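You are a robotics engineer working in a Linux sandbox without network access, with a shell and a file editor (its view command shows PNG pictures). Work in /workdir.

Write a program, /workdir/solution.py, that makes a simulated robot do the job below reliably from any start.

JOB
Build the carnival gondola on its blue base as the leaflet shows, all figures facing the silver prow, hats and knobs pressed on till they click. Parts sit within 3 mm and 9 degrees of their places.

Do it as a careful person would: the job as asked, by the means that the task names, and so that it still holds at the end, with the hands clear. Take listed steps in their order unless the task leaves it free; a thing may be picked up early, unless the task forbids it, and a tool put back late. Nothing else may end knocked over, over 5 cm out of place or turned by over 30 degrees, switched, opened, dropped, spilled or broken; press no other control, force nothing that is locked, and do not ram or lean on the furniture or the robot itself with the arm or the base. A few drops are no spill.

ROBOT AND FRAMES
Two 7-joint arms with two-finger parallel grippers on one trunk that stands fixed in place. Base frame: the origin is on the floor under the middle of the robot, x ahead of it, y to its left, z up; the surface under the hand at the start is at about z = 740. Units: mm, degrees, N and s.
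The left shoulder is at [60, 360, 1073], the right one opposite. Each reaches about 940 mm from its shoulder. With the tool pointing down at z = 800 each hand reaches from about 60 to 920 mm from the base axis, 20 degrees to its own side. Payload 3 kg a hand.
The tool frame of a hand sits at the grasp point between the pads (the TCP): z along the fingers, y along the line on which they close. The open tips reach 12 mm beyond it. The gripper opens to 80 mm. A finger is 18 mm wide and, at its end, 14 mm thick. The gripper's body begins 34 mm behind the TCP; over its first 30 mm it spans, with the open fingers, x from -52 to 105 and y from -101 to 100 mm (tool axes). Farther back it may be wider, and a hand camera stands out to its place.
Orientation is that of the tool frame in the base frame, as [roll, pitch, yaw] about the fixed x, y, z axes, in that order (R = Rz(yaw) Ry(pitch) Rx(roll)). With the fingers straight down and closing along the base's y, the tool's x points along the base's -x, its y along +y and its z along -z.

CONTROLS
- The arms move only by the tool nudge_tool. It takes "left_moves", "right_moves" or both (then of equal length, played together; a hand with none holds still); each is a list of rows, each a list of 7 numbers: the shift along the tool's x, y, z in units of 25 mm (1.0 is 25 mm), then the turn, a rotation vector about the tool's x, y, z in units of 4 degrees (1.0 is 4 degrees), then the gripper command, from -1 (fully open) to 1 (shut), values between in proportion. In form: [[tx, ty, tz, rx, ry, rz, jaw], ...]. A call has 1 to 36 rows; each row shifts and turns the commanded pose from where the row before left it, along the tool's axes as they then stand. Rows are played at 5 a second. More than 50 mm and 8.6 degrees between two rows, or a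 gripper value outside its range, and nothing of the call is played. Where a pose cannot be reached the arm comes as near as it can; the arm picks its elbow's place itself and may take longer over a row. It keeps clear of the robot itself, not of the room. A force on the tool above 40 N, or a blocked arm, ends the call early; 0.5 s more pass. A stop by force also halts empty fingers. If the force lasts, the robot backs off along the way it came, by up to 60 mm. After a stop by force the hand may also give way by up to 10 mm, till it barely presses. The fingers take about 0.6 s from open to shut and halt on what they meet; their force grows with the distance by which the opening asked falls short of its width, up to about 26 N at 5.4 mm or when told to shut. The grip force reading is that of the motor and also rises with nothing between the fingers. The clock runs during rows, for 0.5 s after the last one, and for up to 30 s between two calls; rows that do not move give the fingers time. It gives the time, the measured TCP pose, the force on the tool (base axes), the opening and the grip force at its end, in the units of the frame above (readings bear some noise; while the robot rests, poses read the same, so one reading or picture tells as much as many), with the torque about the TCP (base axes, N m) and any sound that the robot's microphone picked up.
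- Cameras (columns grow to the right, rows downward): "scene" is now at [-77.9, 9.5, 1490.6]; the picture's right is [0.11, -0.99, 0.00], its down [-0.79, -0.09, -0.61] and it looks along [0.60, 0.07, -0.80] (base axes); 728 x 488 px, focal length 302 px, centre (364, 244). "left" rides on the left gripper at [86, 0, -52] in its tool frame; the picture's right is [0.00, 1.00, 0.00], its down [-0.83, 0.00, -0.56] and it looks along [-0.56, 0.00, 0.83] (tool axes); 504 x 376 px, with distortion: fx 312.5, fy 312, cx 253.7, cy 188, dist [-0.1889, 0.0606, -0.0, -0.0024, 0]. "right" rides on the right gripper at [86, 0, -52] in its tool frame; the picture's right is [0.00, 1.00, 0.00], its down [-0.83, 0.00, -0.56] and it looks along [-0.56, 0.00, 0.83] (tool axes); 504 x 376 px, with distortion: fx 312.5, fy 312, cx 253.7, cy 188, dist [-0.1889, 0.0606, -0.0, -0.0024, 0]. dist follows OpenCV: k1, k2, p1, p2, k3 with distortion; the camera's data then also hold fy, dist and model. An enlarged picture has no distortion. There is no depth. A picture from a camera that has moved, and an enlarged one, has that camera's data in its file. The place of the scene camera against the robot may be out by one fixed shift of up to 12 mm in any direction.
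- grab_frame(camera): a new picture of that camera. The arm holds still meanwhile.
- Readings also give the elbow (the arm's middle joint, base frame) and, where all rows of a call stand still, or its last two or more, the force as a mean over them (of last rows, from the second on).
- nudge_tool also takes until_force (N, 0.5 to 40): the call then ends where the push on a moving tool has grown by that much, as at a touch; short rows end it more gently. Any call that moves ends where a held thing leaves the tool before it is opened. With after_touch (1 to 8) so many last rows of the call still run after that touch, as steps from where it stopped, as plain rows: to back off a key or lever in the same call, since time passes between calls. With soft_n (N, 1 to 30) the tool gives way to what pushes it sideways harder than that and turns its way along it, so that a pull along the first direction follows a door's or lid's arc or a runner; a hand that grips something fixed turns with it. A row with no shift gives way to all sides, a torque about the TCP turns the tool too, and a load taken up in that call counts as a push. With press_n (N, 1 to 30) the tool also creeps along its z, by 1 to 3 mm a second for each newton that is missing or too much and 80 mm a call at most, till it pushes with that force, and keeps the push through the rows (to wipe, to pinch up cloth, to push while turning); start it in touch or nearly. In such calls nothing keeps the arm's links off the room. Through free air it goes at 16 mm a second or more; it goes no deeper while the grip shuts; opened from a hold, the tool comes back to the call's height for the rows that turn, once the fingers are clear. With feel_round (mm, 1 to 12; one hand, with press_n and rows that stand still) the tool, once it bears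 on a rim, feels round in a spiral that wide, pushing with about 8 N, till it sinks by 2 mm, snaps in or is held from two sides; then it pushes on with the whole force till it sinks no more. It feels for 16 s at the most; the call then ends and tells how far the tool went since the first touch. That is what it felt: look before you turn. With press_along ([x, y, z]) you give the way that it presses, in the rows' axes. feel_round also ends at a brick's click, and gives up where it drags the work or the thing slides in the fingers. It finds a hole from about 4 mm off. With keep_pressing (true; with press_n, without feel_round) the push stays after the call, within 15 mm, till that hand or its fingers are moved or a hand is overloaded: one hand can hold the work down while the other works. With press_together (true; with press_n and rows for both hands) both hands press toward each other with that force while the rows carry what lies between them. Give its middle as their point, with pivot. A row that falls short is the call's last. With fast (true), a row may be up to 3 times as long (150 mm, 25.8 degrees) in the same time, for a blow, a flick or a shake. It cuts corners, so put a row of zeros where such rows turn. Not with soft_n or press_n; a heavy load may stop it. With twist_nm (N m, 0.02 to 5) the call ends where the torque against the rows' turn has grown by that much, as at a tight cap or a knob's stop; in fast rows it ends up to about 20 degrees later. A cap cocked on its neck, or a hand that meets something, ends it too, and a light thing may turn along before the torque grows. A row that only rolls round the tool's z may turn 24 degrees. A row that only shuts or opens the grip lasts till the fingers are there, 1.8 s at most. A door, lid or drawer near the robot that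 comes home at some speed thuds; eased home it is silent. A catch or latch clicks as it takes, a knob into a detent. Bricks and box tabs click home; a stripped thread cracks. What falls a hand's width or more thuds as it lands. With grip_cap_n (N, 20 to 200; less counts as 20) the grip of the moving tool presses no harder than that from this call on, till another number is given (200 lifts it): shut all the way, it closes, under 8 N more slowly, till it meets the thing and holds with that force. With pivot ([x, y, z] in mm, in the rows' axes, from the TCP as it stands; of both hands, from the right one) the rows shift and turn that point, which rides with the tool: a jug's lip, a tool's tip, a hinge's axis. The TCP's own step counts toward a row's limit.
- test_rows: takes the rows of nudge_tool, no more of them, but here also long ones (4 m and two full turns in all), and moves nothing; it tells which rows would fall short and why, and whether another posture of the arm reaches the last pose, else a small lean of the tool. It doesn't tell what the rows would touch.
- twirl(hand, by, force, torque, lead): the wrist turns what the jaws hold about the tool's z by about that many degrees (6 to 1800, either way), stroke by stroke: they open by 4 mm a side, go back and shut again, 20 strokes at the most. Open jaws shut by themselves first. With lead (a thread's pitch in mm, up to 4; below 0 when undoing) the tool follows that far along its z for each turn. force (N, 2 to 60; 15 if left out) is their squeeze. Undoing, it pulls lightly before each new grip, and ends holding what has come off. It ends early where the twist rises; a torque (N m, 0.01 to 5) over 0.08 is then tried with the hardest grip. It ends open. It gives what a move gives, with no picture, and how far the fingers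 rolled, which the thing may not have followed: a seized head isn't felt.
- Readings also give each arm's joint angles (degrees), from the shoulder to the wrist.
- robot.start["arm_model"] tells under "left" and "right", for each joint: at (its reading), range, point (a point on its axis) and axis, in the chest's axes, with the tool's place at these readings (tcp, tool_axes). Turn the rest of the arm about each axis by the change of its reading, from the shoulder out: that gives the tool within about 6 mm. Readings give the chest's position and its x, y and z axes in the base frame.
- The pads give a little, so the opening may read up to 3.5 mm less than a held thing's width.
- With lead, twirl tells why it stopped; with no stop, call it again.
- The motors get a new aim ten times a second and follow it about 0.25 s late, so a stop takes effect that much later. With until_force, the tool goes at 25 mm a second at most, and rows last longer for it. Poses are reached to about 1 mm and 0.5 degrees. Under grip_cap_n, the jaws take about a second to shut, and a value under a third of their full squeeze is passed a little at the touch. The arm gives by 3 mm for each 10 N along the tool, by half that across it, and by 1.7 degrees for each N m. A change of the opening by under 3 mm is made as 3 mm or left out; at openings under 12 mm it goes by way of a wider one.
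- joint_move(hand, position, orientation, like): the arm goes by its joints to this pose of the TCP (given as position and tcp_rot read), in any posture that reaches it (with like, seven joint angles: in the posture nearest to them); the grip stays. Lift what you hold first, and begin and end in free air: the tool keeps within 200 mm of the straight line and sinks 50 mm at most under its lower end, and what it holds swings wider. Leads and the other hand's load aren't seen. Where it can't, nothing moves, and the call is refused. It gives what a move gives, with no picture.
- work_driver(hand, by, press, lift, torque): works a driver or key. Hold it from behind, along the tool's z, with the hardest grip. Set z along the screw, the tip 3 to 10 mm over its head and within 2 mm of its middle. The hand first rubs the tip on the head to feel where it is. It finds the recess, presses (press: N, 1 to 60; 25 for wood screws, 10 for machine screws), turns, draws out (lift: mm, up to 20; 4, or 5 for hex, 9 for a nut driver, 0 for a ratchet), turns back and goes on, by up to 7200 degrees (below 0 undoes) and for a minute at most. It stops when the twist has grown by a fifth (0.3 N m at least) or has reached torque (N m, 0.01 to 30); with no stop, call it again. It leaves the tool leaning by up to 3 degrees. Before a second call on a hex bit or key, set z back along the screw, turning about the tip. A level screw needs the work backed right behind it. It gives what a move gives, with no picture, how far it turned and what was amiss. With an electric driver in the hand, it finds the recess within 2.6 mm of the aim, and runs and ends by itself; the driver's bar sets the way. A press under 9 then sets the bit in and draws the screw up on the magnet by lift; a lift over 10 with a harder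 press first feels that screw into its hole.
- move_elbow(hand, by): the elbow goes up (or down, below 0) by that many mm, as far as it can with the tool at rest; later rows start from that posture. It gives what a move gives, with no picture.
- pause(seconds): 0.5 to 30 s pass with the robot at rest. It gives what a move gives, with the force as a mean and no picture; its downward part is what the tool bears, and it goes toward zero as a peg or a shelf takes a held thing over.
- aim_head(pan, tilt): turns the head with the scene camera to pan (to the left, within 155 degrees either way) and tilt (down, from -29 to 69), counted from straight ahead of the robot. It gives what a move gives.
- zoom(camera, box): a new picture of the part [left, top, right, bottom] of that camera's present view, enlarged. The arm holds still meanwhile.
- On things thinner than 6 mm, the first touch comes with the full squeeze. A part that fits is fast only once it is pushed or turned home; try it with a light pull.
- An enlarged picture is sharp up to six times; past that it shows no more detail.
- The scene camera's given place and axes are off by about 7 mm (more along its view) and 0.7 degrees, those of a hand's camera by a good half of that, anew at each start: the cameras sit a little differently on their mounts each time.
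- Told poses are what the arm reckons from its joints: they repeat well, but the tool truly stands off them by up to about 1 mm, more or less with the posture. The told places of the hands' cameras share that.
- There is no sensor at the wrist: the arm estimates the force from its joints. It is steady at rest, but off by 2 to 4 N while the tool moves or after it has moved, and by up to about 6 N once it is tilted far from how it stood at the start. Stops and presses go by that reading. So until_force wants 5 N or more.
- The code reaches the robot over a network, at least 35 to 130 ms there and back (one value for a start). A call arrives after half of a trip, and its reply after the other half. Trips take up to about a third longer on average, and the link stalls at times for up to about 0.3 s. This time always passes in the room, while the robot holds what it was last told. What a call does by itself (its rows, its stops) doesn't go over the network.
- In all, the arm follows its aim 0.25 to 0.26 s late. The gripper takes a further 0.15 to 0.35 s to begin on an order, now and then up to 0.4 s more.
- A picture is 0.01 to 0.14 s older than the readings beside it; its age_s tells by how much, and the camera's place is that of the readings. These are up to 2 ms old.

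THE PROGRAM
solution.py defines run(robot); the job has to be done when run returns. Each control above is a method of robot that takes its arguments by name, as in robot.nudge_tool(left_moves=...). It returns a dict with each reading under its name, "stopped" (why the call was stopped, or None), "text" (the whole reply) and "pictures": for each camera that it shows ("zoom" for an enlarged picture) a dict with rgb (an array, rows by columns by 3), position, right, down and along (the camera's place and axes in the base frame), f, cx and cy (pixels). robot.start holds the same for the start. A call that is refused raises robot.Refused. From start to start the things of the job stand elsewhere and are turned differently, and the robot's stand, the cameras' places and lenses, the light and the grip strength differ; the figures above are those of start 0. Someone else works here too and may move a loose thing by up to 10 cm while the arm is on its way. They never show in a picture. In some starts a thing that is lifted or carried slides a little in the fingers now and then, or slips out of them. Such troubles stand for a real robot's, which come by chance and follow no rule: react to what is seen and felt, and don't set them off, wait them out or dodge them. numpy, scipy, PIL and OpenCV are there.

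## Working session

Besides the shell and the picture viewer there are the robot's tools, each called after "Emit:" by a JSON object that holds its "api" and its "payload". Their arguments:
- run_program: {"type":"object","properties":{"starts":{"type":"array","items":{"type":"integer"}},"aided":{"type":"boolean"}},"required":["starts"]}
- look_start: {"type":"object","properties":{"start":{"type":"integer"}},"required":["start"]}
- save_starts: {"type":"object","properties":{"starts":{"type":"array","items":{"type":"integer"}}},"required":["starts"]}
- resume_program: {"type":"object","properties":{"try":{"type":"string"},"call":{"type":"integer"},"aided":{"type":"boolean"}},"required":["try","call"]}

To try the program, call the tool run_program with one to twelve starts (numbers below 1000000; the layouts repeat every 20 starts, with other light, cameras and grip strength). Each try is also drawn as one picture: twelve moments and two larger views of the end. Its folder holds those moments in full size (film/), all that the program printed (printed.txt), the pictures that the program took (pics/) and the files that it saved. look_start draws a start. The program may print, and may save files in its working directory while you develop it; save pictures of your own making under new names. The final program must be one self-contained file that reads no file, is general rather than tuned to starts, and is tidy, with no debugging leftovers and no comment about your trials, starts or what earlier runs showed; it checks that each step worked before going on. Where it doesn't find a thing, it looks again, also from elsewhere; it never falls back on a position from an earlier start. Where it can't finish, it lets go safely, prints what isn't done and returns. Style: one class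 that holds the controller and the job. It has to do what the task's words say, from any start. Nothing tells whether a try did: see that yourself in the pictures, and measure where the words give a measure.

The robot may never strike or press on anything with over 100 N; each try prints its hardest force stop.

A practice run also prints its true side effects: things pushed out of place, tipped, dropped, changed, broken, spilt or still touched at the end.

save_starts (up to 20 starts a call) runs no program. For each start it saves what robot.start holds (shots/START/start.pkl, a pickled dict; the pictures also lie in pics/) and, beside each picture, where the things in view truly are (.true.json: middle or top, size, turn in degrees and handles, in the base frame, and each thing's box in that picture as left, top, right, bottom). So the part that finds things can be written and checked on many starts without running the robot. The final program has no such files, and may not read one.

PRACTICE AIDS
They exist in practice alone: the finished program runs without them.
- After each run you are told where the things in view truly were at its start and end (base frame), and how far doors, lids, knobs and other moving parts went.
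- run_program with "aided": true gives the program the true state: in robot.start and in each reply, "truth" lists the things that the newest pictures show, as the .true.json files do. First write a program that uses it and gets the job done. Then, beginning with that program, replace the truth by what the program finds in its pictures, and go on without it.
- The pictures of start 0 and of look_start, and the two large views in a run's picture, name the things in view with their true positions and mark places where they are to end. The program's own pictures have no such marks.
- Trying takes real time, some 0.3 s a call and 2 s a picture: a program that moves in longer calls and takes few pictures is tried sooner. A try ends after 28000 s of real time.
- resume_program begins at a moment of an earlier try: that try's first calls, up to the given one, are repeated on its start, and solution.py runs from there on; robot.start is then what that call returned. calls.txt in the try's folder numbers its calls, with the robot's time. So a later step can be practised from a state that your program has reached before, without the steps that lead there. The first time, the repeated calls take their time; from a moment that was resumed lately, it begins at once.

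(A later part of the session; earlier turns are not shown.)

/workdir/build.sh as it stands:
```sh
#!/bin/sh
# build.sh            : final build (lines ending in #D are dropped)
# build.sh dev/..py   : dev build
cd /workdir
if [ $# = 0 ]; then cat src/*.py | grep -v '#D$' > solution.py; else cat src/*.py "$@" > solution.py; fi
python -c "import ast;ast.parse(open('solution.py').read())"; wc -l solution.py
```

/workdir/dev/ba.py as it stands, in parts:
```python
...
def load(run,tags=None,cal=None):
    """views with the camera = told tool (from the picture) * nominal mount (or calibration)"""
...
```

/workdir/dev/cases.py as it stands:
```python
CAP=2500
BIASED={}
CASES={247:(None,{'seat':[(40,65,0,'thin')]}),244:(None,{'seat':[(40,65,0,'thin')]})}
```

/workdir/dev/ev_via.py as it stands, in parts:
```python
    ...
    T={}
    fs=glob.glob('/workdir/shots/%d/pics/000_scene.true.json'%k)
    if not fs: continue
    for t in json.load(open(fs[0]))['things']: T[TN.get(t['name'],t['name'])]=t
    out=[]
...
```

```bash
cd /workdir && python - <<'E'
s=open('dev/ev_via.py').read()
s=s.replace("fs=glob.glob('/workdir/shots/%d/pics/000_scene.true.json'%k)","fs=glob.glob('/workdir/shots/%d/pics/000_*.true.json'%k)")
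s=s.replace("for t in json.load(open(fs[0]))['things']:","for t in sum((json.load(open(f))['things'] for f in fs),[]):")
s=s.replace("    out=[]\n","    out=[]\n    if 'canal base' not in T: print(k,'no base',list(T)); continue\n")
open('dev/ev_via.py','w').write(s)
E
python dev/ev_via.py
```

```text
0 curl l d881 [(4, 881, 881, 0), (1, 881, 881, 0)] | gentl l d907 [(4, 908, 908, 0), (1, 853, 853, 0)] | black l d888 [(4, 877, 877, 0), (1, 856, 856, 0)]
1 no base ['hull', 'seat', 'lady', 'gentleman', 'gondolier', 'comb', 'curl', 'oar', 'lantern', 'red pole', 'blue pole', 'straw hat', 'black hat', 'first knob', 'gondola work board']
2 curl l d881 [(4, 881, 881, 0), (1, 881, 881, 0)] | gentl r d868 [(3, 868, 868, 0)] | black l d888 [(4, 877, 877, 0), (1, 856, 856, 0)]
3 curl l d881 [(4, 881, 881, 0), (1, 881, 881, 0)] | gentl r d908 [(3, 858, 858, 0), (1, 853, 853, 0)] | black l d888 [(4, 877, 877, 0), (1, 856, 856, 0)]
4 no base ['hull', 'seat', 'lady', 'gentleman', 'gondolier', 'comb', 'curl', 'oar', 'lantern', 'red pole', 'blue pole', 'straw hat', 'black hat', 'first knob', 'gondola work board']
5 curl l d881 [(4, 881, 881, 0), (1, 881, 881, 0)] | gentl r d896 [(3, 896, 896, 0)] | black l d888 [(4, 877, 877, 0), (1, 856, 856, 0)]
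6 curl l d881 [(4, 881, 881, 0), (1, 881, 881, 0)] | gentl l d905 [(3, 909, 909, 0), (1, 853, 853, 0)] | black l d888 [(4, 877, 877, 0), (1, 856, 856, 0)]
7 curl l d881 [(4, 881, 881, 0), (1, 881, 881, 0)] | gentl l d909 [(3, 858, 858, 0), (1, 853, 853, 0)] | black l d888 [(4, 877, 877, 0), (1, 856, 856, 0)]
8 curl l d881 [(4, 881, 881, 0), (1, 881, 881, 0)] | gentl r d907 [(4, 858, 858, 0), (1, 853, 853, 0)] | black l d888 [(4, 877, 877, 0), (1, 856, 856, 0)]
9 no base ['hull', 'seat', 'lady', 'gentleman', 'gondolier', 'comb', 'curl', 'oar', 'lantern', 'red pole', 'blue pole', 'straw hat', 'black hat', 'first knob', 'folded teal t-shirt']
10 curl r d882 [(4, 881, 881, 0), (1, 881, 881, 0)] | gentl l d907 [(4, 858, 858, 0), (1, 853, 853, 0)] | black l d889 [(4, 877, 877, 0), (1, 856, 856, 0)]
11 curl l d881 [(4, 881, 881, 0), (1, 881, 881, 0)] | gentl r d858 [(2, 858, 858, 0)] | black l d889 [(4, 877, 877, 0), (1, 856, 856, 0)]
12 curl l d881 [(4, 881, 881, 0), (1, 881, 881, 0)] | black l d888 [(4, 877, 877, 0), (1, 856, 856, 0)]
13 curl l d881 [(4, 881, 881, 0), (1, 881, 881, 0)] | gentl l d948 [(3, 948, 948, 0)] | black l d888 [(4, 877, 877, 0), (1, 856, 856, 0)]
14 no base ['hull', 'seat', 'lady', 'gentleman', 'gondolier', 'comb', 'curl', 'oar', 'lantern', 'red pole', 'blue pole', 'straw hat', 'black hat', 'first knob', 'gondola work board']
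15 curl l d881 [(4, 881, 881, 0), (1, 881, 881, 0)] | gentl r d858 [(2, 858, 858, 0)] | black l d888 [(4, 877, 877, 0), (1, 856, 856, 0)]
16 curl l d881 [(4, 881, 881, 0), (1, 881, 881, 0)] | gentl r d896 [(3, 896, 896, 0)] | black l d889 [(4, 877, 877, 0), (1, 856, 856, 0)]
17 no base ['hull', 'seat', 'lady', 'gentleman', 'gondolier', 'comb', 'curl', 'oar', 'lantern', 'red pole', 'blue pole', 'straw hat', 'black hat', 'first knob', 'folded teal t-shirt']
18 curl r d882 [(4, 881, 881, 0), (1, 881, 881, 0)] | gentl r d886 [(3, 886, 886, 0)] | black l d889 [(4, 877, 877, 0), (1, 856, 856, 0)]
19 curl l d881 [(4, 881, 881, 0), (1, 881, 881, 0)] | gentl r d896 [(3, 896, 896, 0)] | black l d888 [(4, 877, 877, 0), (1, 856, 856, 0)]
```

```bash
cd /workdir && printf 'CAP=2500\nBIASED={}\nCASES={}\n' > dev/cases.py && ./build.sh dev/rec.py dev/cases.py dev/main.py && python -c "import ast;ast.parse(open('solution.py').read())"; df -h . | tail -1
```

```text
2339 solution.py
/dev/vda        252G   19G   63G  23% /
```

Emit:
{"api": "run_program", "payload": {"starts": [260,267,280,287,272,284,282,288,269,271]}}

```text
start 260: the program ran to its end; ended at 1367 s after 811 calls; force stops 0; side effects: none; picture: runs/037_start260/film.png
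truly, at the start (base frame, mm): gondola hull middle [389.0, 73.0, 773.0], turned -81.0 degrees; red seat middle [553.0, 463.0, 766.0], turned 57.0 degrees; pink lady figure middle [377.0, 273.0, 776.0], turned -52.0 degrees; purple gentleman figure middle [634.0, 384.0, 765.0], turned 30.0 degrees; striped gondolier figure middle [490.0, 332.0, 776.0], turned 160.0 degrees; silver prow comb middle [583.0, -219.0, 793.0], turned -90.0 degrees; gold stern curl middle [523.0, -210.0, 783.0], turned -90.0 degrees; wooden oar middle [463.0, -229.0, 797.0], turned -90.0 degrees; little lantern middle [664.0, -273.0, 764.0], turned 150.0 degrees; red striped pole middle [533.0, -315.0, 810.0], turned -90.0 degrees; blue striped pole middle [468.0, -315.0, 810.0], turned -90.0 degrees; straw hat middle [626.0, 304.0, 752.0], turned 29.0 degrees; black hat middle [533.0, 379.0, 757.0], turned -90.0 degrees; gold knob middle [658.0, -308.0, 747.0], turned 66.0 degrees; gold knob middle [519.0, -263.0, 758.0], turned -109.0 degrees; canal base middle [533.0, 30.0, 763.0], turned -90.0 degrees
truly, at the end (base frame, mm): gondola hull middle [525.0, 30.0, 789.0], turned -90.0 degrees; red seat middle [525.0, 67.0, 796.0], turned -90.0 degrees; pink lady figure middle [526.0, 64.0, 812.0], turned -89.0 degrees; purple gentleman figure middle [525.0, 2.0, 800.0], turned -90.0 degrees; striped gondolier figure middle [525.0, 110.0, 823.0], turned -89.0 degrees; silver prow comb middle [526.0, -98.0, 827.0], turned -90.0 degrees; gold stern curl middle [524.0, 148.0, 817.0], turned -90.0 degrees; wooden oar middle [487.0, 143.0, 796.0], turned -90.0 degrees; little lantern middle [525.0, -55.0, 807.0], turned -90.0 degrees; red striped pole middle [580.0, 65.0, 809.0], turned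 -51.0 degrees; blue striped pole middle [580.0, -10.0, 809.0], turned -60.0 degrees; straw hat middle [525.0, 110.0, 847.0], turned -43.0 degrees; black hat middle [526.0, -2.0, 825.0], turned -91.0 degrees; gold knob middle [580.0, -10.0, 868.0], turned -87.0 degrees; gold knob middle [580.0, 65.0, 868.0], turned -15.0 degrees; red tape gun middle [487.0, -736.0, 769.0], turned 10.0 degrees

start 267: the program ran to its end; ended at 1193 s after 755 calls; force stops 0; side effects: none; picture: runs/037_start267/film.png
truly, at the start (base frame, mm): gondola hull middle [396.0, -20.0, 773.0], turned -90.0 degrees; red seat middle [338.0, 163.0, 772.0], turned -88.0 degrees; pink lady figure middle [408.0, 336.0, 776.0], turned -9.0 degrees; purple gentleman figure middle [509.0, 226.0, 776.0], turned -122.0 degrees; striped gondolier figure middle [534.0, 294.0, 776.0], turned -179.0 degrees; silver prow comb middle [583.0, -270.0, 793.0], turned -90.0 degrees; gold stern curl middle [523.0, -261.0, 783.0], turned -90.0 degrees; wooden oar middle [463.0, -280.0, 797.0], turned -90.0 degrees; little lantern middle [655.0, -231.0, 764.0], turned -178.0 degrees; red striped pole middle [533.0, -365.0, 810.0], turned -90.0 degrees; blue striped pole middle [468.0, -365.0, 810.0], turned -90.0 degrees; straw hat middle [407.0, 259.0, 756.0], turned 175.0 degrees; black hat middle [533.0, 329.0, 757.0], turned -90.0 degrees; gold knob middle [427.0, -267.0, 758.0], turned -88.0 degrees; gold knob middle [546.0, -277.0, 758.0], turned 121.0 degrees; canal base middle [533.0, -20.0, 763.0], turned -90.0 degrees
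truly, at the end (base frame, mm): gondola hull middle [525.0, -20.0, 789.0], turned -90.0 degrees; red seat middle [526.0, 17.0, 796.0], turned -90.0 degrees; pink lady figure middle [525.0, 14.0, 812.0], turned -90.0 degrees; purple gentleman figure middle [525.0, -48.0, 800.0], turned -91.0 degrees; striped gondolier figure middle [526.0, 60.0, 823.0], turned -90.0 degrees; silver prow comb middle [525.0, -148.0, 827.0], turned -90.0 degrees; gold stern curl middle [526.0, 98.0, 817.0], turned -90.0 degrees; wooden oar middle [487.0, 93.0, 796.0], turned -90.0 degrees; little lantern middle [525.0, -105.0, 807.0], turned 180.0 degrees; red striped pole middle [580.0, 15.0, 809.0], turned -65.0 degrees; blue striped pole middle [580.0, -59.0, 809.0], turned -50.0 degrees; straw hat middle [526.0, 60.0, 847.0], turned 160.0 degrees; black hat middle [525.0, -52.0, 825.0], turned -91.0 degrees; gold knob middle [580.0, 15.0, 868.0], turned 99.0 degrees; red tape gun middle [487.0, -786.0, 769.0], turned 10.0 degrees

start 280: the program ran to its end; ended at 1293 s after 776 calls; force stops 1, the hardest at 40 N; side effects: none; picture: runs/037_start280/film.png
truly, at the start (base frame, mm): gondola hull middle [389.0, 73.0, 773.0], turned -81.0 degrees; red seat middle [553.0, 463.0, 766.0], turned 57.0 degrees; pink lady figure middle [377.0, 273.0, 776.0], turned -52.0 degrees; purple gentleman figure middle [634.0, 384.0, 765.0], turned 30.0 degrees; striped gondolier figure middle [490.0, 332.0, 776.0], turned 160.0 degrees; silver prow comb middle [583.0, -219.0, 793.0], turned -90.0 degrees; gold stern curl middle [523.0, -210.0, 783.0], turned -90.0 degrees; wooden oar middle [463.0, -229.0, 797.0], turned -90.0 degrees; little lantern middle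 [664.0, -273.0, 764.0], turned 150.0 degrees; red striped pole middle [533.0, -315.0, 810.0], turned -90.0 degrees; blue striped pole middle [468.0, -315.0, 810.0], turned -90.0 degrees; straw hat middle [626.0, 304.0, 752.0], turned 29.0 degrees; black hat middle [533.0, 379.0, 757.0], turned -90.0 degrees; gold knob middle [658.0, -308.0, 747.0], turned 66.0 degrees; gondola leaflet middle [831.0, -6.0, 873.0], turned -92.0 degrees; folded teal t-shirt middle [613.0, -504.0, 771.0], turned -89.0 degrees
truly, at the end (base frame, mm): gondola hull middle [525.0, 30.0, 789.0], turned -90.0 degrees; red seat middle [525.0, 67.0, 796.0], turned -90.0 degrees; pink lady figure middle [526.0, 64.0, 812.0], turned -89.0 degrees; purple gentleman figure middle [526.0, 2.0, 800.0], turned -90.0 degrees; striped gondolier figure middle [525.0, 111.0, 823.0], turned -89.0 degrees; silver prow comb middle [526.0, -98.0, 827.0], turned -90.0 degrees; gold stern curl middle [525.0, 149.0, 817.0], turned -89.0 degrees; wooden oar middle [486.0, 143.0, 796.0], turned -90.0 degrees; little lantern middle [525.0, -55.0, 807.0], turned -90.0 degrees; red striped pole middle [580.0, 65.0, 809.0], turned -60.0 degrees; blue striped pole middle [580.0, -9.0, 809.0], turned -61.0 degrees; straw hat middle [525.0, 111.0, 848.0], turned -44.0 degrees; black hat middle [526.0, -1.0, 825.0], turned -88.0 degrees; gold knob middle [580.0, -9.0, 868.0], turned 35.0 degrees; gold knob middle [580.0, 65.0, 868.0], turned -76.0 degrees; red tape gun middle [487.0, -736.0, 769.0], turned 10.0 degrees

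start 287: the program ran to its end; ended at 1148 s after 739 calls; force stops 0; side effects: none; picture: runs/037_start287/film.png
truly, at the start (base frame, mm): gondola hull middle [396.0, -20.0, 773.0], turned -90.0 degrees; red seat middle [338.0, 163.0, 772.0], turned -88.0 degrees; pink lady figure middle [408.0, 336.0, 776.0], turned -9.0 degrees; purple gentleman figure middle [509.0, 226.0, 776.0], turned -122.0 degrees; striped gondolier figure middle [534.0, 294.0, 776.0], turned -179.0 degrees; silver prow comb middle [583.0, -269.0, 793.0], turned -90.0 degrees; gold stern curl middle [523.0, -260.0, 783.0], turned -90.0 degrees; wooden oar middle [463.0, -279.0, 797.0], turned -90.0 degrees; little lantern middle [655.0, -231.0, 764.0], turned -178.0 degrees; red striped pole middle [533.0, -365.0, 810.0], turned -90.0 degrees; blue striped pole middle [468.0, -365.0, 810.0], turned -90.0 degrees; straw hat middle [407.0, 259.0, 756.0], turned 175.0 degrees; black hat middle [533.0, 329.0, 757.0], turned -90.0 degrees; gold knob middle [427.0, -267.0, 758.0], turned -88.0 degrees; gold knob middle [546.0, -277.0, 758.0], turned 121.0 degrees; gondola work board middle [458.0, -20.0, 754.0], turned -90.0 degrees
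truly, at the end (base frame, mm): gondola hull middle [525.0, -20.0, 789.0], turned -90.0 degrees; red seat middle [525.0, 17.0, 796.0], turned -90.0 degrees; pink lady figure middle [525.0, 13.0, 812.0], turned -90.0 degrees; purple gentleman figure middle [525.0, -48.0, 800.0], turned -90.0 degrees; striped gondolier figure middle [525.0, 60.0, 823.0], turned -89.0 degrees; silver prow comb middle [525.0, -149.0, 827.0], turned -90.0 degrees; gold stern curl middle [524.0, 98.0, 817.0], turned -90.0 degrees; wooden oar middle [487.0, 93.0, 796.0], turned -90.0 degrees; little lantern middle [525.0, -105.0, 807.0], turned -180.0 degrees; red striped pole middle [580.0, 15.0, 809.0], turned -51.0 degrees; blue striped pole middle [580.0, -60.0, 809.0], turned -54.0 degrees; straw hat middle [525.0, 60.0, 847.0], turned 164.0 degrees; black hat middle [525.0, -52.0, 826.0], turned -90.0 degrees; gold knob middle [580.0, 15.0, 868.0], turned -62.0 degrees; red tape gun middle [487.0, -786.0, 769.0], turned 10.0 degrees

start 272: the program ran to its end; ended at 1216 s after 749 calls; force stops 0; side effects: none; picture: runs/037_start272/film.png
truly, at the start (base frame, mm): gondola hull middle [383.0, -158.0, 773.0], turned 89.0 degrees; red seat middle [528.0, 265.0, 772.0], turned -8.0 degrees; pink lady figure middle [346.0, 136.0, 776.0], turned 94.0 degrees; purple gentleman figure middle [655.0, 358.0, 749.0], turned -93.0 degrees; striped gondolier figure middle [436.0, 262.0, 776.0], turned -42.0 degrees; silver prow comb middle [583.0, -269.0, 793.0], turned -90.0 degrees; gold stern curl middle [523.0, -260.0, 783.0], turned -90.0 degrees; wooden oar middle [463.0, -279.0, 797.0], turned -90.0 degrees; little lantern middle [655.0, -298.0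, 764.0], turned 166.0 degrees; red striped pole middle [533.0, -365.0, 810.0], turned -90.0 degrees; blue striped pole middle [468.0, -365.0, 810.0], turned -90.0 degrees; straw hat middle [684.0, 297.0, 745.0], turned 162.0 degrees; black hat middle [533.0, 329.0, 757.0], turned -90.0 degrees; gold knob middle [536.0, -333.0, 758.0], turned 176.0 degrees; gold knob middle [426.0, -356.0, 758.0], turned -56.0 degrees; gondola leaflet middle [785.0, 1.0, 873.0], turned -76.0 degrees
truly, at the end (base frame, mm): gondola hull middle [525.0, -20.0, 789.0], turned -90.0 degrees; red seat middle [525.0, 17.0, 796.0], turned -90.0 degrees; pink lady figure middle [525.0, 14.0, 812.0], turned -89.0 degrees; purple gentleman figure middle [526.0, -48.0, 800.0], turned -92.0 degrees; striped gondolier figure middle [526.0, 60.0, 823.0], turned -89.0 degrees; silver prow comb middle [525.0, -148.0, 827.0], turned -90.0 degrees; gold stern curl middle [526.0, 98.0, 817.0], turned -89.0 degrees; wooden oar middle [487.0, 93.0, 796.0], turned -90.0 degrees; little lantern middle [526.0, -105.0, 807.0], turned -180.0 degrees; red striped pole middle [580.0, 15.0, 809.0], turned -59.0 degrees; blue striped pole middle [580.0, -60.0, 809.0], turned -61.0 degrees; straw hat middle [526.0, 60.0, 847.0], turned 143.0 degrees; black hat middle [526.0, -51.0, 825.0], turned -92.0 degrees; gold knob middle [580.0, -60.0, 868.0], turned -77.0 degrees; gold knob middle [580.0, 15.0, 868.0], turned -70.0 degrees; red tape gun middle [487.0, -786.0, 769.0], turned 10.0 degrees

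start 284: the program ran to its end; ended at 1192 s after 763 calls; force stops 0; side effects: none; picture: runs/037_start284/film.png
truly, at the start (base frame, mm): gondola hull middle [496.0, -20.0, 773.0], turned -90.0 degrees; red seat middle [438.0, 119.0, 772.0], turned 6.0 degrees; pink lady figure middle [652.0, 202.0, 776.0], turned 104.0 degrees; purple gentleman figure middle [640.0, 385.0, 776.0], turned -23.0 degrees; striped gondolier figure middle [536.0, 295.0, 776.0], turned -150.0 degrees; silver prow comb middle [683.0, -269.0, 793.0], turned -90.0 degrees; gold stern curl middle [623.0, -260.0, 783.0], turned -90.0 degrees; wooden oar middle [563.0, -279.0, 797.0], turned -90.0 degrees; little lantern middle [735.0, -355.0, 764.0], turned -20.0 degrees; red striped pole middle [633.0, -365.0, 810.0], turned -90.0 degrees; blue striped pole middle [568.0, -365.0, 810.0], turned -90.0 degrees; straw hat middle [600.0, 226.0, 756.0], turned 97.0 degrees; black hat middle [633.0, 329.0, 757.0], turned -90.0 degrees; gold knob middle [774.0, -247.0, 747.0], turned -179.0 degrees; gold knob middle [619.0, -334.0, 758.0], turned 66.0 degrees; gondola work board middle [558.0, -20.0, 754.0], turned -90.0 degrees
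truly, at the end (base frame, mm): gondola hull middle [625.0, -19.0, 789.0], turned -90.0 degrees; red seat middle [625.0, 17.0, 796.0], turned -90.0 degrees; pink lady figure middle [625.0, 15.0, 812.0], turned -90.0 degrees; purple gentleman figure middle [625.0, -47.0, 800.0], turned -92.0 degrees; striped gondolier figure middle [625.0, 61.0, 823.0], turned -90.0 degrees; silver prow comb middle [624.0, -147.0, 827.0], turned -90.0 degrees; gold stern curl middle [625.0, 99.0, 817.0], turned -91.0 degrees; wooden oar middle [587.0, 93.0, 796.0], turned -90.0 degrees; red striped pole middle [680.0, 16.0, 809.0], turned -47.0 degrees; blue striped pole middle [680.0, -59.0, 809.0], turned -47.0 degrees; straw hat middle [625.0, 61.0, 847.0], turned 95.0 degrees; black hat middle [625.0, -50.0, 825.0], turned -93.0 degrees; gold knob middle [680.0, 16.0, 868.0], turned -127.0 degrees

start 282: the program ran to its end; ended at 1414 s after 841 calls; force stops 0; side effects: none; picture: runs/037_start282/film.png
truly, at the start (base frame, mm): gondola hull middle [396.0, -20.0, 773.0], turned -90.0 degrees; red seat middle [417.0, 293.0, 772.0], turned -95.0 degrees; pink lady figure middle [435.0, 333.0, 776.0], turned 91.0 degrees; purple gentleman figure middle [328.0, 161.0, 776.0], turned 84.0 degrees; striped gondolier figure middle [339.0, 77.0, 776.0], turned -129.0 degrees; silver prow comb middle [583.0, -269.0, 793.0], turned -90.0 degrees; gold stern curl middle [523.0, -260.0, 783.0], turned -90.0 degrees; wooden oar middle [463.0, -279.0, 797.0], turned -90.0 degrees; little lantern middle [615.0, -318.0, 775.0], turned -77.0 degrees; red striped pole middle [533.0, -365.0, 810.0], turned -90.0 degrees; blue striped pole middle [468.0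, -365.0, 810.0], turned -90.0 degrees; straw hat middle [600.0, 244.0, 756.0], turned 1.0 degrees; black hat middle [533.0, 329.0, 757.0], turned -90.0 degrees; gold knob middle [429.0, -255.0, 758.0], turned -157.0 degrees; canal base middle [533.0, -20.0, 763.0], turned -90.0 degrees; gondola work board middle [458.0, -20.0, 754.0], turned -90.0 degrees
truly, at the end (base frame, mm): gondola hull middle [525.0, -20.0, 789.0], turned -90.0 degrees; red seat middle [525.0, 17.0, 796.0], turned -90.0 degrees; pink lady figure middle [526.0, 15.0, 812.0], turned -90.0 degrees; purple gentleman figure middle [525.0, -48.0, 800.0], turned -90.0 degrees; striped gondolier figure middle [525.0, 61.0, 823.0], turned -89.0 degrees; silver prow comb middle [525.0, -148.0, 827.0], turned -90.0 degrees; gold stern curl middle [525.0, 99.0, 817.0], turned -90.0 degrees; wooden oar middle [487.0, 93.0, 796.0], turned -90.0 degrees; little lantern middle [525.0, -105.0, 807.0], turned -90.0 degrees; red striped pole middle [580.0, 15.0, 809.0], turned -56.0 degrees; blue striped pole middle [580.0, -59.0, 809.0], turned -72.0 degrees; straw hat middle [525.0, 60.0, 848.0], turned -15.0 degrees; black hat middle [525.0, -51.0, 826.0], turned -90.0 degrees; gold knob middle [580.0, 15.0, 868.0], turned 147.0 degrees; red tape gun middle [487.0, -786.0, 769.0], turned 10.0 degrees

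start 288: the program ran to its end; ended at 1649 s after 948 calls; force stops 0; side effects: none; picture: runs/037_start288/film.png
truly, at the start (base frame, mm): gondola hull middle [396.0, -20.0, 773.0], turned -90.0 degrees; red seat middle [595.0, 358.0, 772.0], turned -98.0 degrees; pink lady figure middle [344.0, 205.0, 776.0], turned -131.0 degrees; purple gentleman figure middle [434.0, 343.0, 776.0], turned -154.0 degrees; striped gondolier figure middle [334.0, 8.0, 776.0], turned -123.0 degrees; silver prow comb middle [583.0, -269.0, 793.0], turned -90.0 degrees; gold stern curl middle [523.0, -260.0, 783.0], turned -90.0 degrees; wooden oar middle [463.0, -279.0, 797.0], turned -90.0 degrees; little lantern middle [661.0, -249.0, 764.0], turned -67.0 degrees; red striped pole middle [533.0, -365.0, 810.0], turned -90.0 degrees; blue striped pole middle [468.0, -365.0, 810.0], turned -90.0 degrees; straw hat middle [665.0, 260.0, 745.0], turned -116.0 degrees; black hat middle [533.0, 329.0, 757.0], turned -90.0 degrees; gold knob middle [647.0, -301.0, 747.0], turned -76.0 degrees; gold knob middle [551.0, -229.0, 758.0], turned -19.0 degrees; gondola leaflet middle [829.0, -48.0, 873.0], turned -90.0 degrees
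truly, at the end (base frame, mm): gondola hull middle [525.0, -19.0, 789.0], turned -90.0 degrees; red seat middle [525.0, 17.0, 796.0], turned -90.0 degrees; pink lady figure middle [524.0, 14.0, 812.0], turned -89.0 degrees; purple gentleman figure middle [525.0, -47.0, 800.0], turned -90.0 degrees; striped gondolier figure middle [525.0, 61.0, 823.0], turned -90.0 degrees; silver prow comb middle [525.0, -148.0, 827.0], turned -90.0 degrees; gold stern curl middle [525.0, 99.0, 817.0], turned -90.0 degrees; wooden oar middle [487.0, 93.0, 796.0], turned -90.0 degrees; little lantern middle [525.0, -104.0, 807.0], turned 0.0 degrees; red striped pole middle [580.0, 15.0, 809.0], turned -61.0 degrees; blue striped pole middle [580.0, -59.0, 809.0], turned -70.0 degrees; straw hat middle [525.0, 61.0, 847.0], turned -130.0 degrees; black hat middle [526.0, -51.0, 825.0], turned -90.0 degrees; gold knob middle [580.0, 15.0, 868.0], turned -70.0 degrees; red tape gun middle [487.0, -786.0, 769.0], turned 10.0 degrees

start 269: the program ran to its end; ended at 1171 s after 741 calls; force stops 0; side effects: none; picture: runs/037_start269/film.png
truly, at the start (base frame, mm): gondola hull middle [446.0, -20.0, 773.0], turned -90.0 degrees; red seat middle [531.0, 263.0, 772.0], turned -99.0 degrees; pink lady figure middle [706.0, 248.0, 749.0], turned 93.0 degrees; purple gentleman figure middle [442.0, 273.0, 776.0], turned 2.0 degrees; striped gondolier figure middle [417.0, 213.0, 776.0], turned -118.0 degrees; silver prow comb middle [633.0, -269.0, 793.0], turned -90.0 degrees; gold stern curl middle [573.0, -260.0, 783.0], turned -90.0 degrees; wooden oar middle [513.0, -279.0, 797.0], turned -90.0 degrees; little lantern middle [676.0, -351.0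, 764.0], turned -142.0 degrees; red striped pole middle [583.0, -365.0, 810.0], turned -90.0 degrees; blue striped pole middle [518.0, -365.0, 810.0], turned -90.0 degrees; straw hat middle [612.0, 229.0, 756.0], turned 153.0 degrees; black hat middle [583.0, 329.0, 757.0], turned -90.0 degrees; gold knob middle [606.0, -239.0, 758.0], turned -78.0 degrees; canal base middle [583.0, -20.0, 763.0], turned -90.0 degrees; gondola work board middle [508.0, -20.0, 754.0], turned -90.0 degrees
truly, at the end (base frame, mm): gondola hull middle [575.0, -20.0, 789.0], turned -90.0 degrees; red seat middle [575.0, 16.0, 796.0], turned -90.0 degrees; pink lady figure middle [575.0, 13.0, 812.0], turned -91.0 degrees; purple gentleman figure middle [575.0, -49.0, 800.0], turned -89.0 degrees; striped gondolier figure middle [575.0, 60.0, 823.0], turned -91.0 degrees; silver prow comb middle [575.0, -149.0, 827.0], turned -90.0 degrees; gold stern curl middle [574.0, 98.0, 817.0], turned -91.0 degrees; wooden oar middle [537.0, 92.0, 796.0], turned -90.0 degrees; little lantern middle [574.0, -106.0, 807.0], turned -90.0 degrees; red striped pole middle [630.0, 14.0, 809.0], turned -58.0 degrees; blue striped pole middle [630.0, -60.0, 809.0], turned -54.0 degrees; straw hat middle [575.0, 60.0, 847.0], turned 141.0 degrees; black hat middle [575.0, -52.0, 826.0], turned -90.0 degrees; gold knob middle [630.0, 14.0, 868.0], turned -53.0 degrees

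start 271: the program ran to its end; ended at 1246 s after 790 calls; force stops 0; side effects: none; picture: runs/037_start271/film.png
truly, at the start (base frame, mm): gondola hull middle [396.0, 80.0, 773.0], turned -90.0 degrees; red seat middle [340.0, 340.0, 772.0], turned 158.0 degrees; pink lady figure middle [655.0, 296.0, 765.0], turned -155.0 degrees; purple gentleman figure middle [317.0, 128.0, 776.0], turned -100.0 degrees; striped gondolier figure middle [528.0, 479.0, 776.0], turned -93.0 degrees; silver prow comb middle [583.0, -170.0, 793.0], turned -90.0 degrees; gold stern curl middle [523.0, -161.0, 783.0], turned -90.0 degrees; wooden oar middle [463.0, -180.0, 797.0], turned -90.0 degrees; little lantern middle [646.0, -203.0, 764.0], turned 142.0 degrees; red striped pole middle [533.0, -265.0, 810.0], turned -90.0 degrees; blue striped pole middle [468.0, -265.0, 810.0], turned -90.0 degrees; straw hat middle [327.0, 76.0, 756.0], turned -131.0 degrees; black hat middle [533.0, 429.0, 757.0], turned -90.0 degrees; gold knob middle [418.0, -190.0, 758.0], turned 76.0 degrees; gold knob middle [403.0, -240.0, 758.0], turned 27.0 degrees; canal base middle [533.0, 80.0, 763.0], turned -90.0 degrees
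truly, at the end (base frame, mm): gondola hull middle [525.0, 80.0, 789.0], turned -90.0 degrees; red seat middle [525.0, 117.0, 796.0], turned -90.0 degrees; pink lady figure middle [524.0, 113.0, 812.0], turned -90.0 degrees; purple gentleman figure middle [525.0, 52.0, 800.0], turned -90.0 degrees; striped gondolier figure middle [525.0, 161.0, 823.0], turned -90.0 degrees; silver prow comb middle [524.0, -48.0, 827.0], turned -90.0 degrees; gold stern curl middle [525.0, 199.0, 817.0], turned -90.0 degrees; wooden oar middle [487.0, 193.0, 796.0], turned -90.0 degrees; little lantern middle [525.0, -5.0, 807.0], turned 90.0 degrees; red striped pole middle [580.0, 115.0, 809.0], turned -82.0 degrees; blue striped pole middle [580.0, 40.0, 809.0], turned -62.0 degrees; straw hat middle [525.0, 161.0, 847.0], turned -149.0 degrees; black hat middle [525.0, 49.0, 826.0], turned -92.0 degrees; gold knob middle [580.0, 115.0, 868.0], turned 36.0 degrees; gold knob middle [580.0, 40.0, 868.0], turned -23.0 degrees; red tape gun middle [487.0, -686.0, 769.0], turned 10.0 degrees
```

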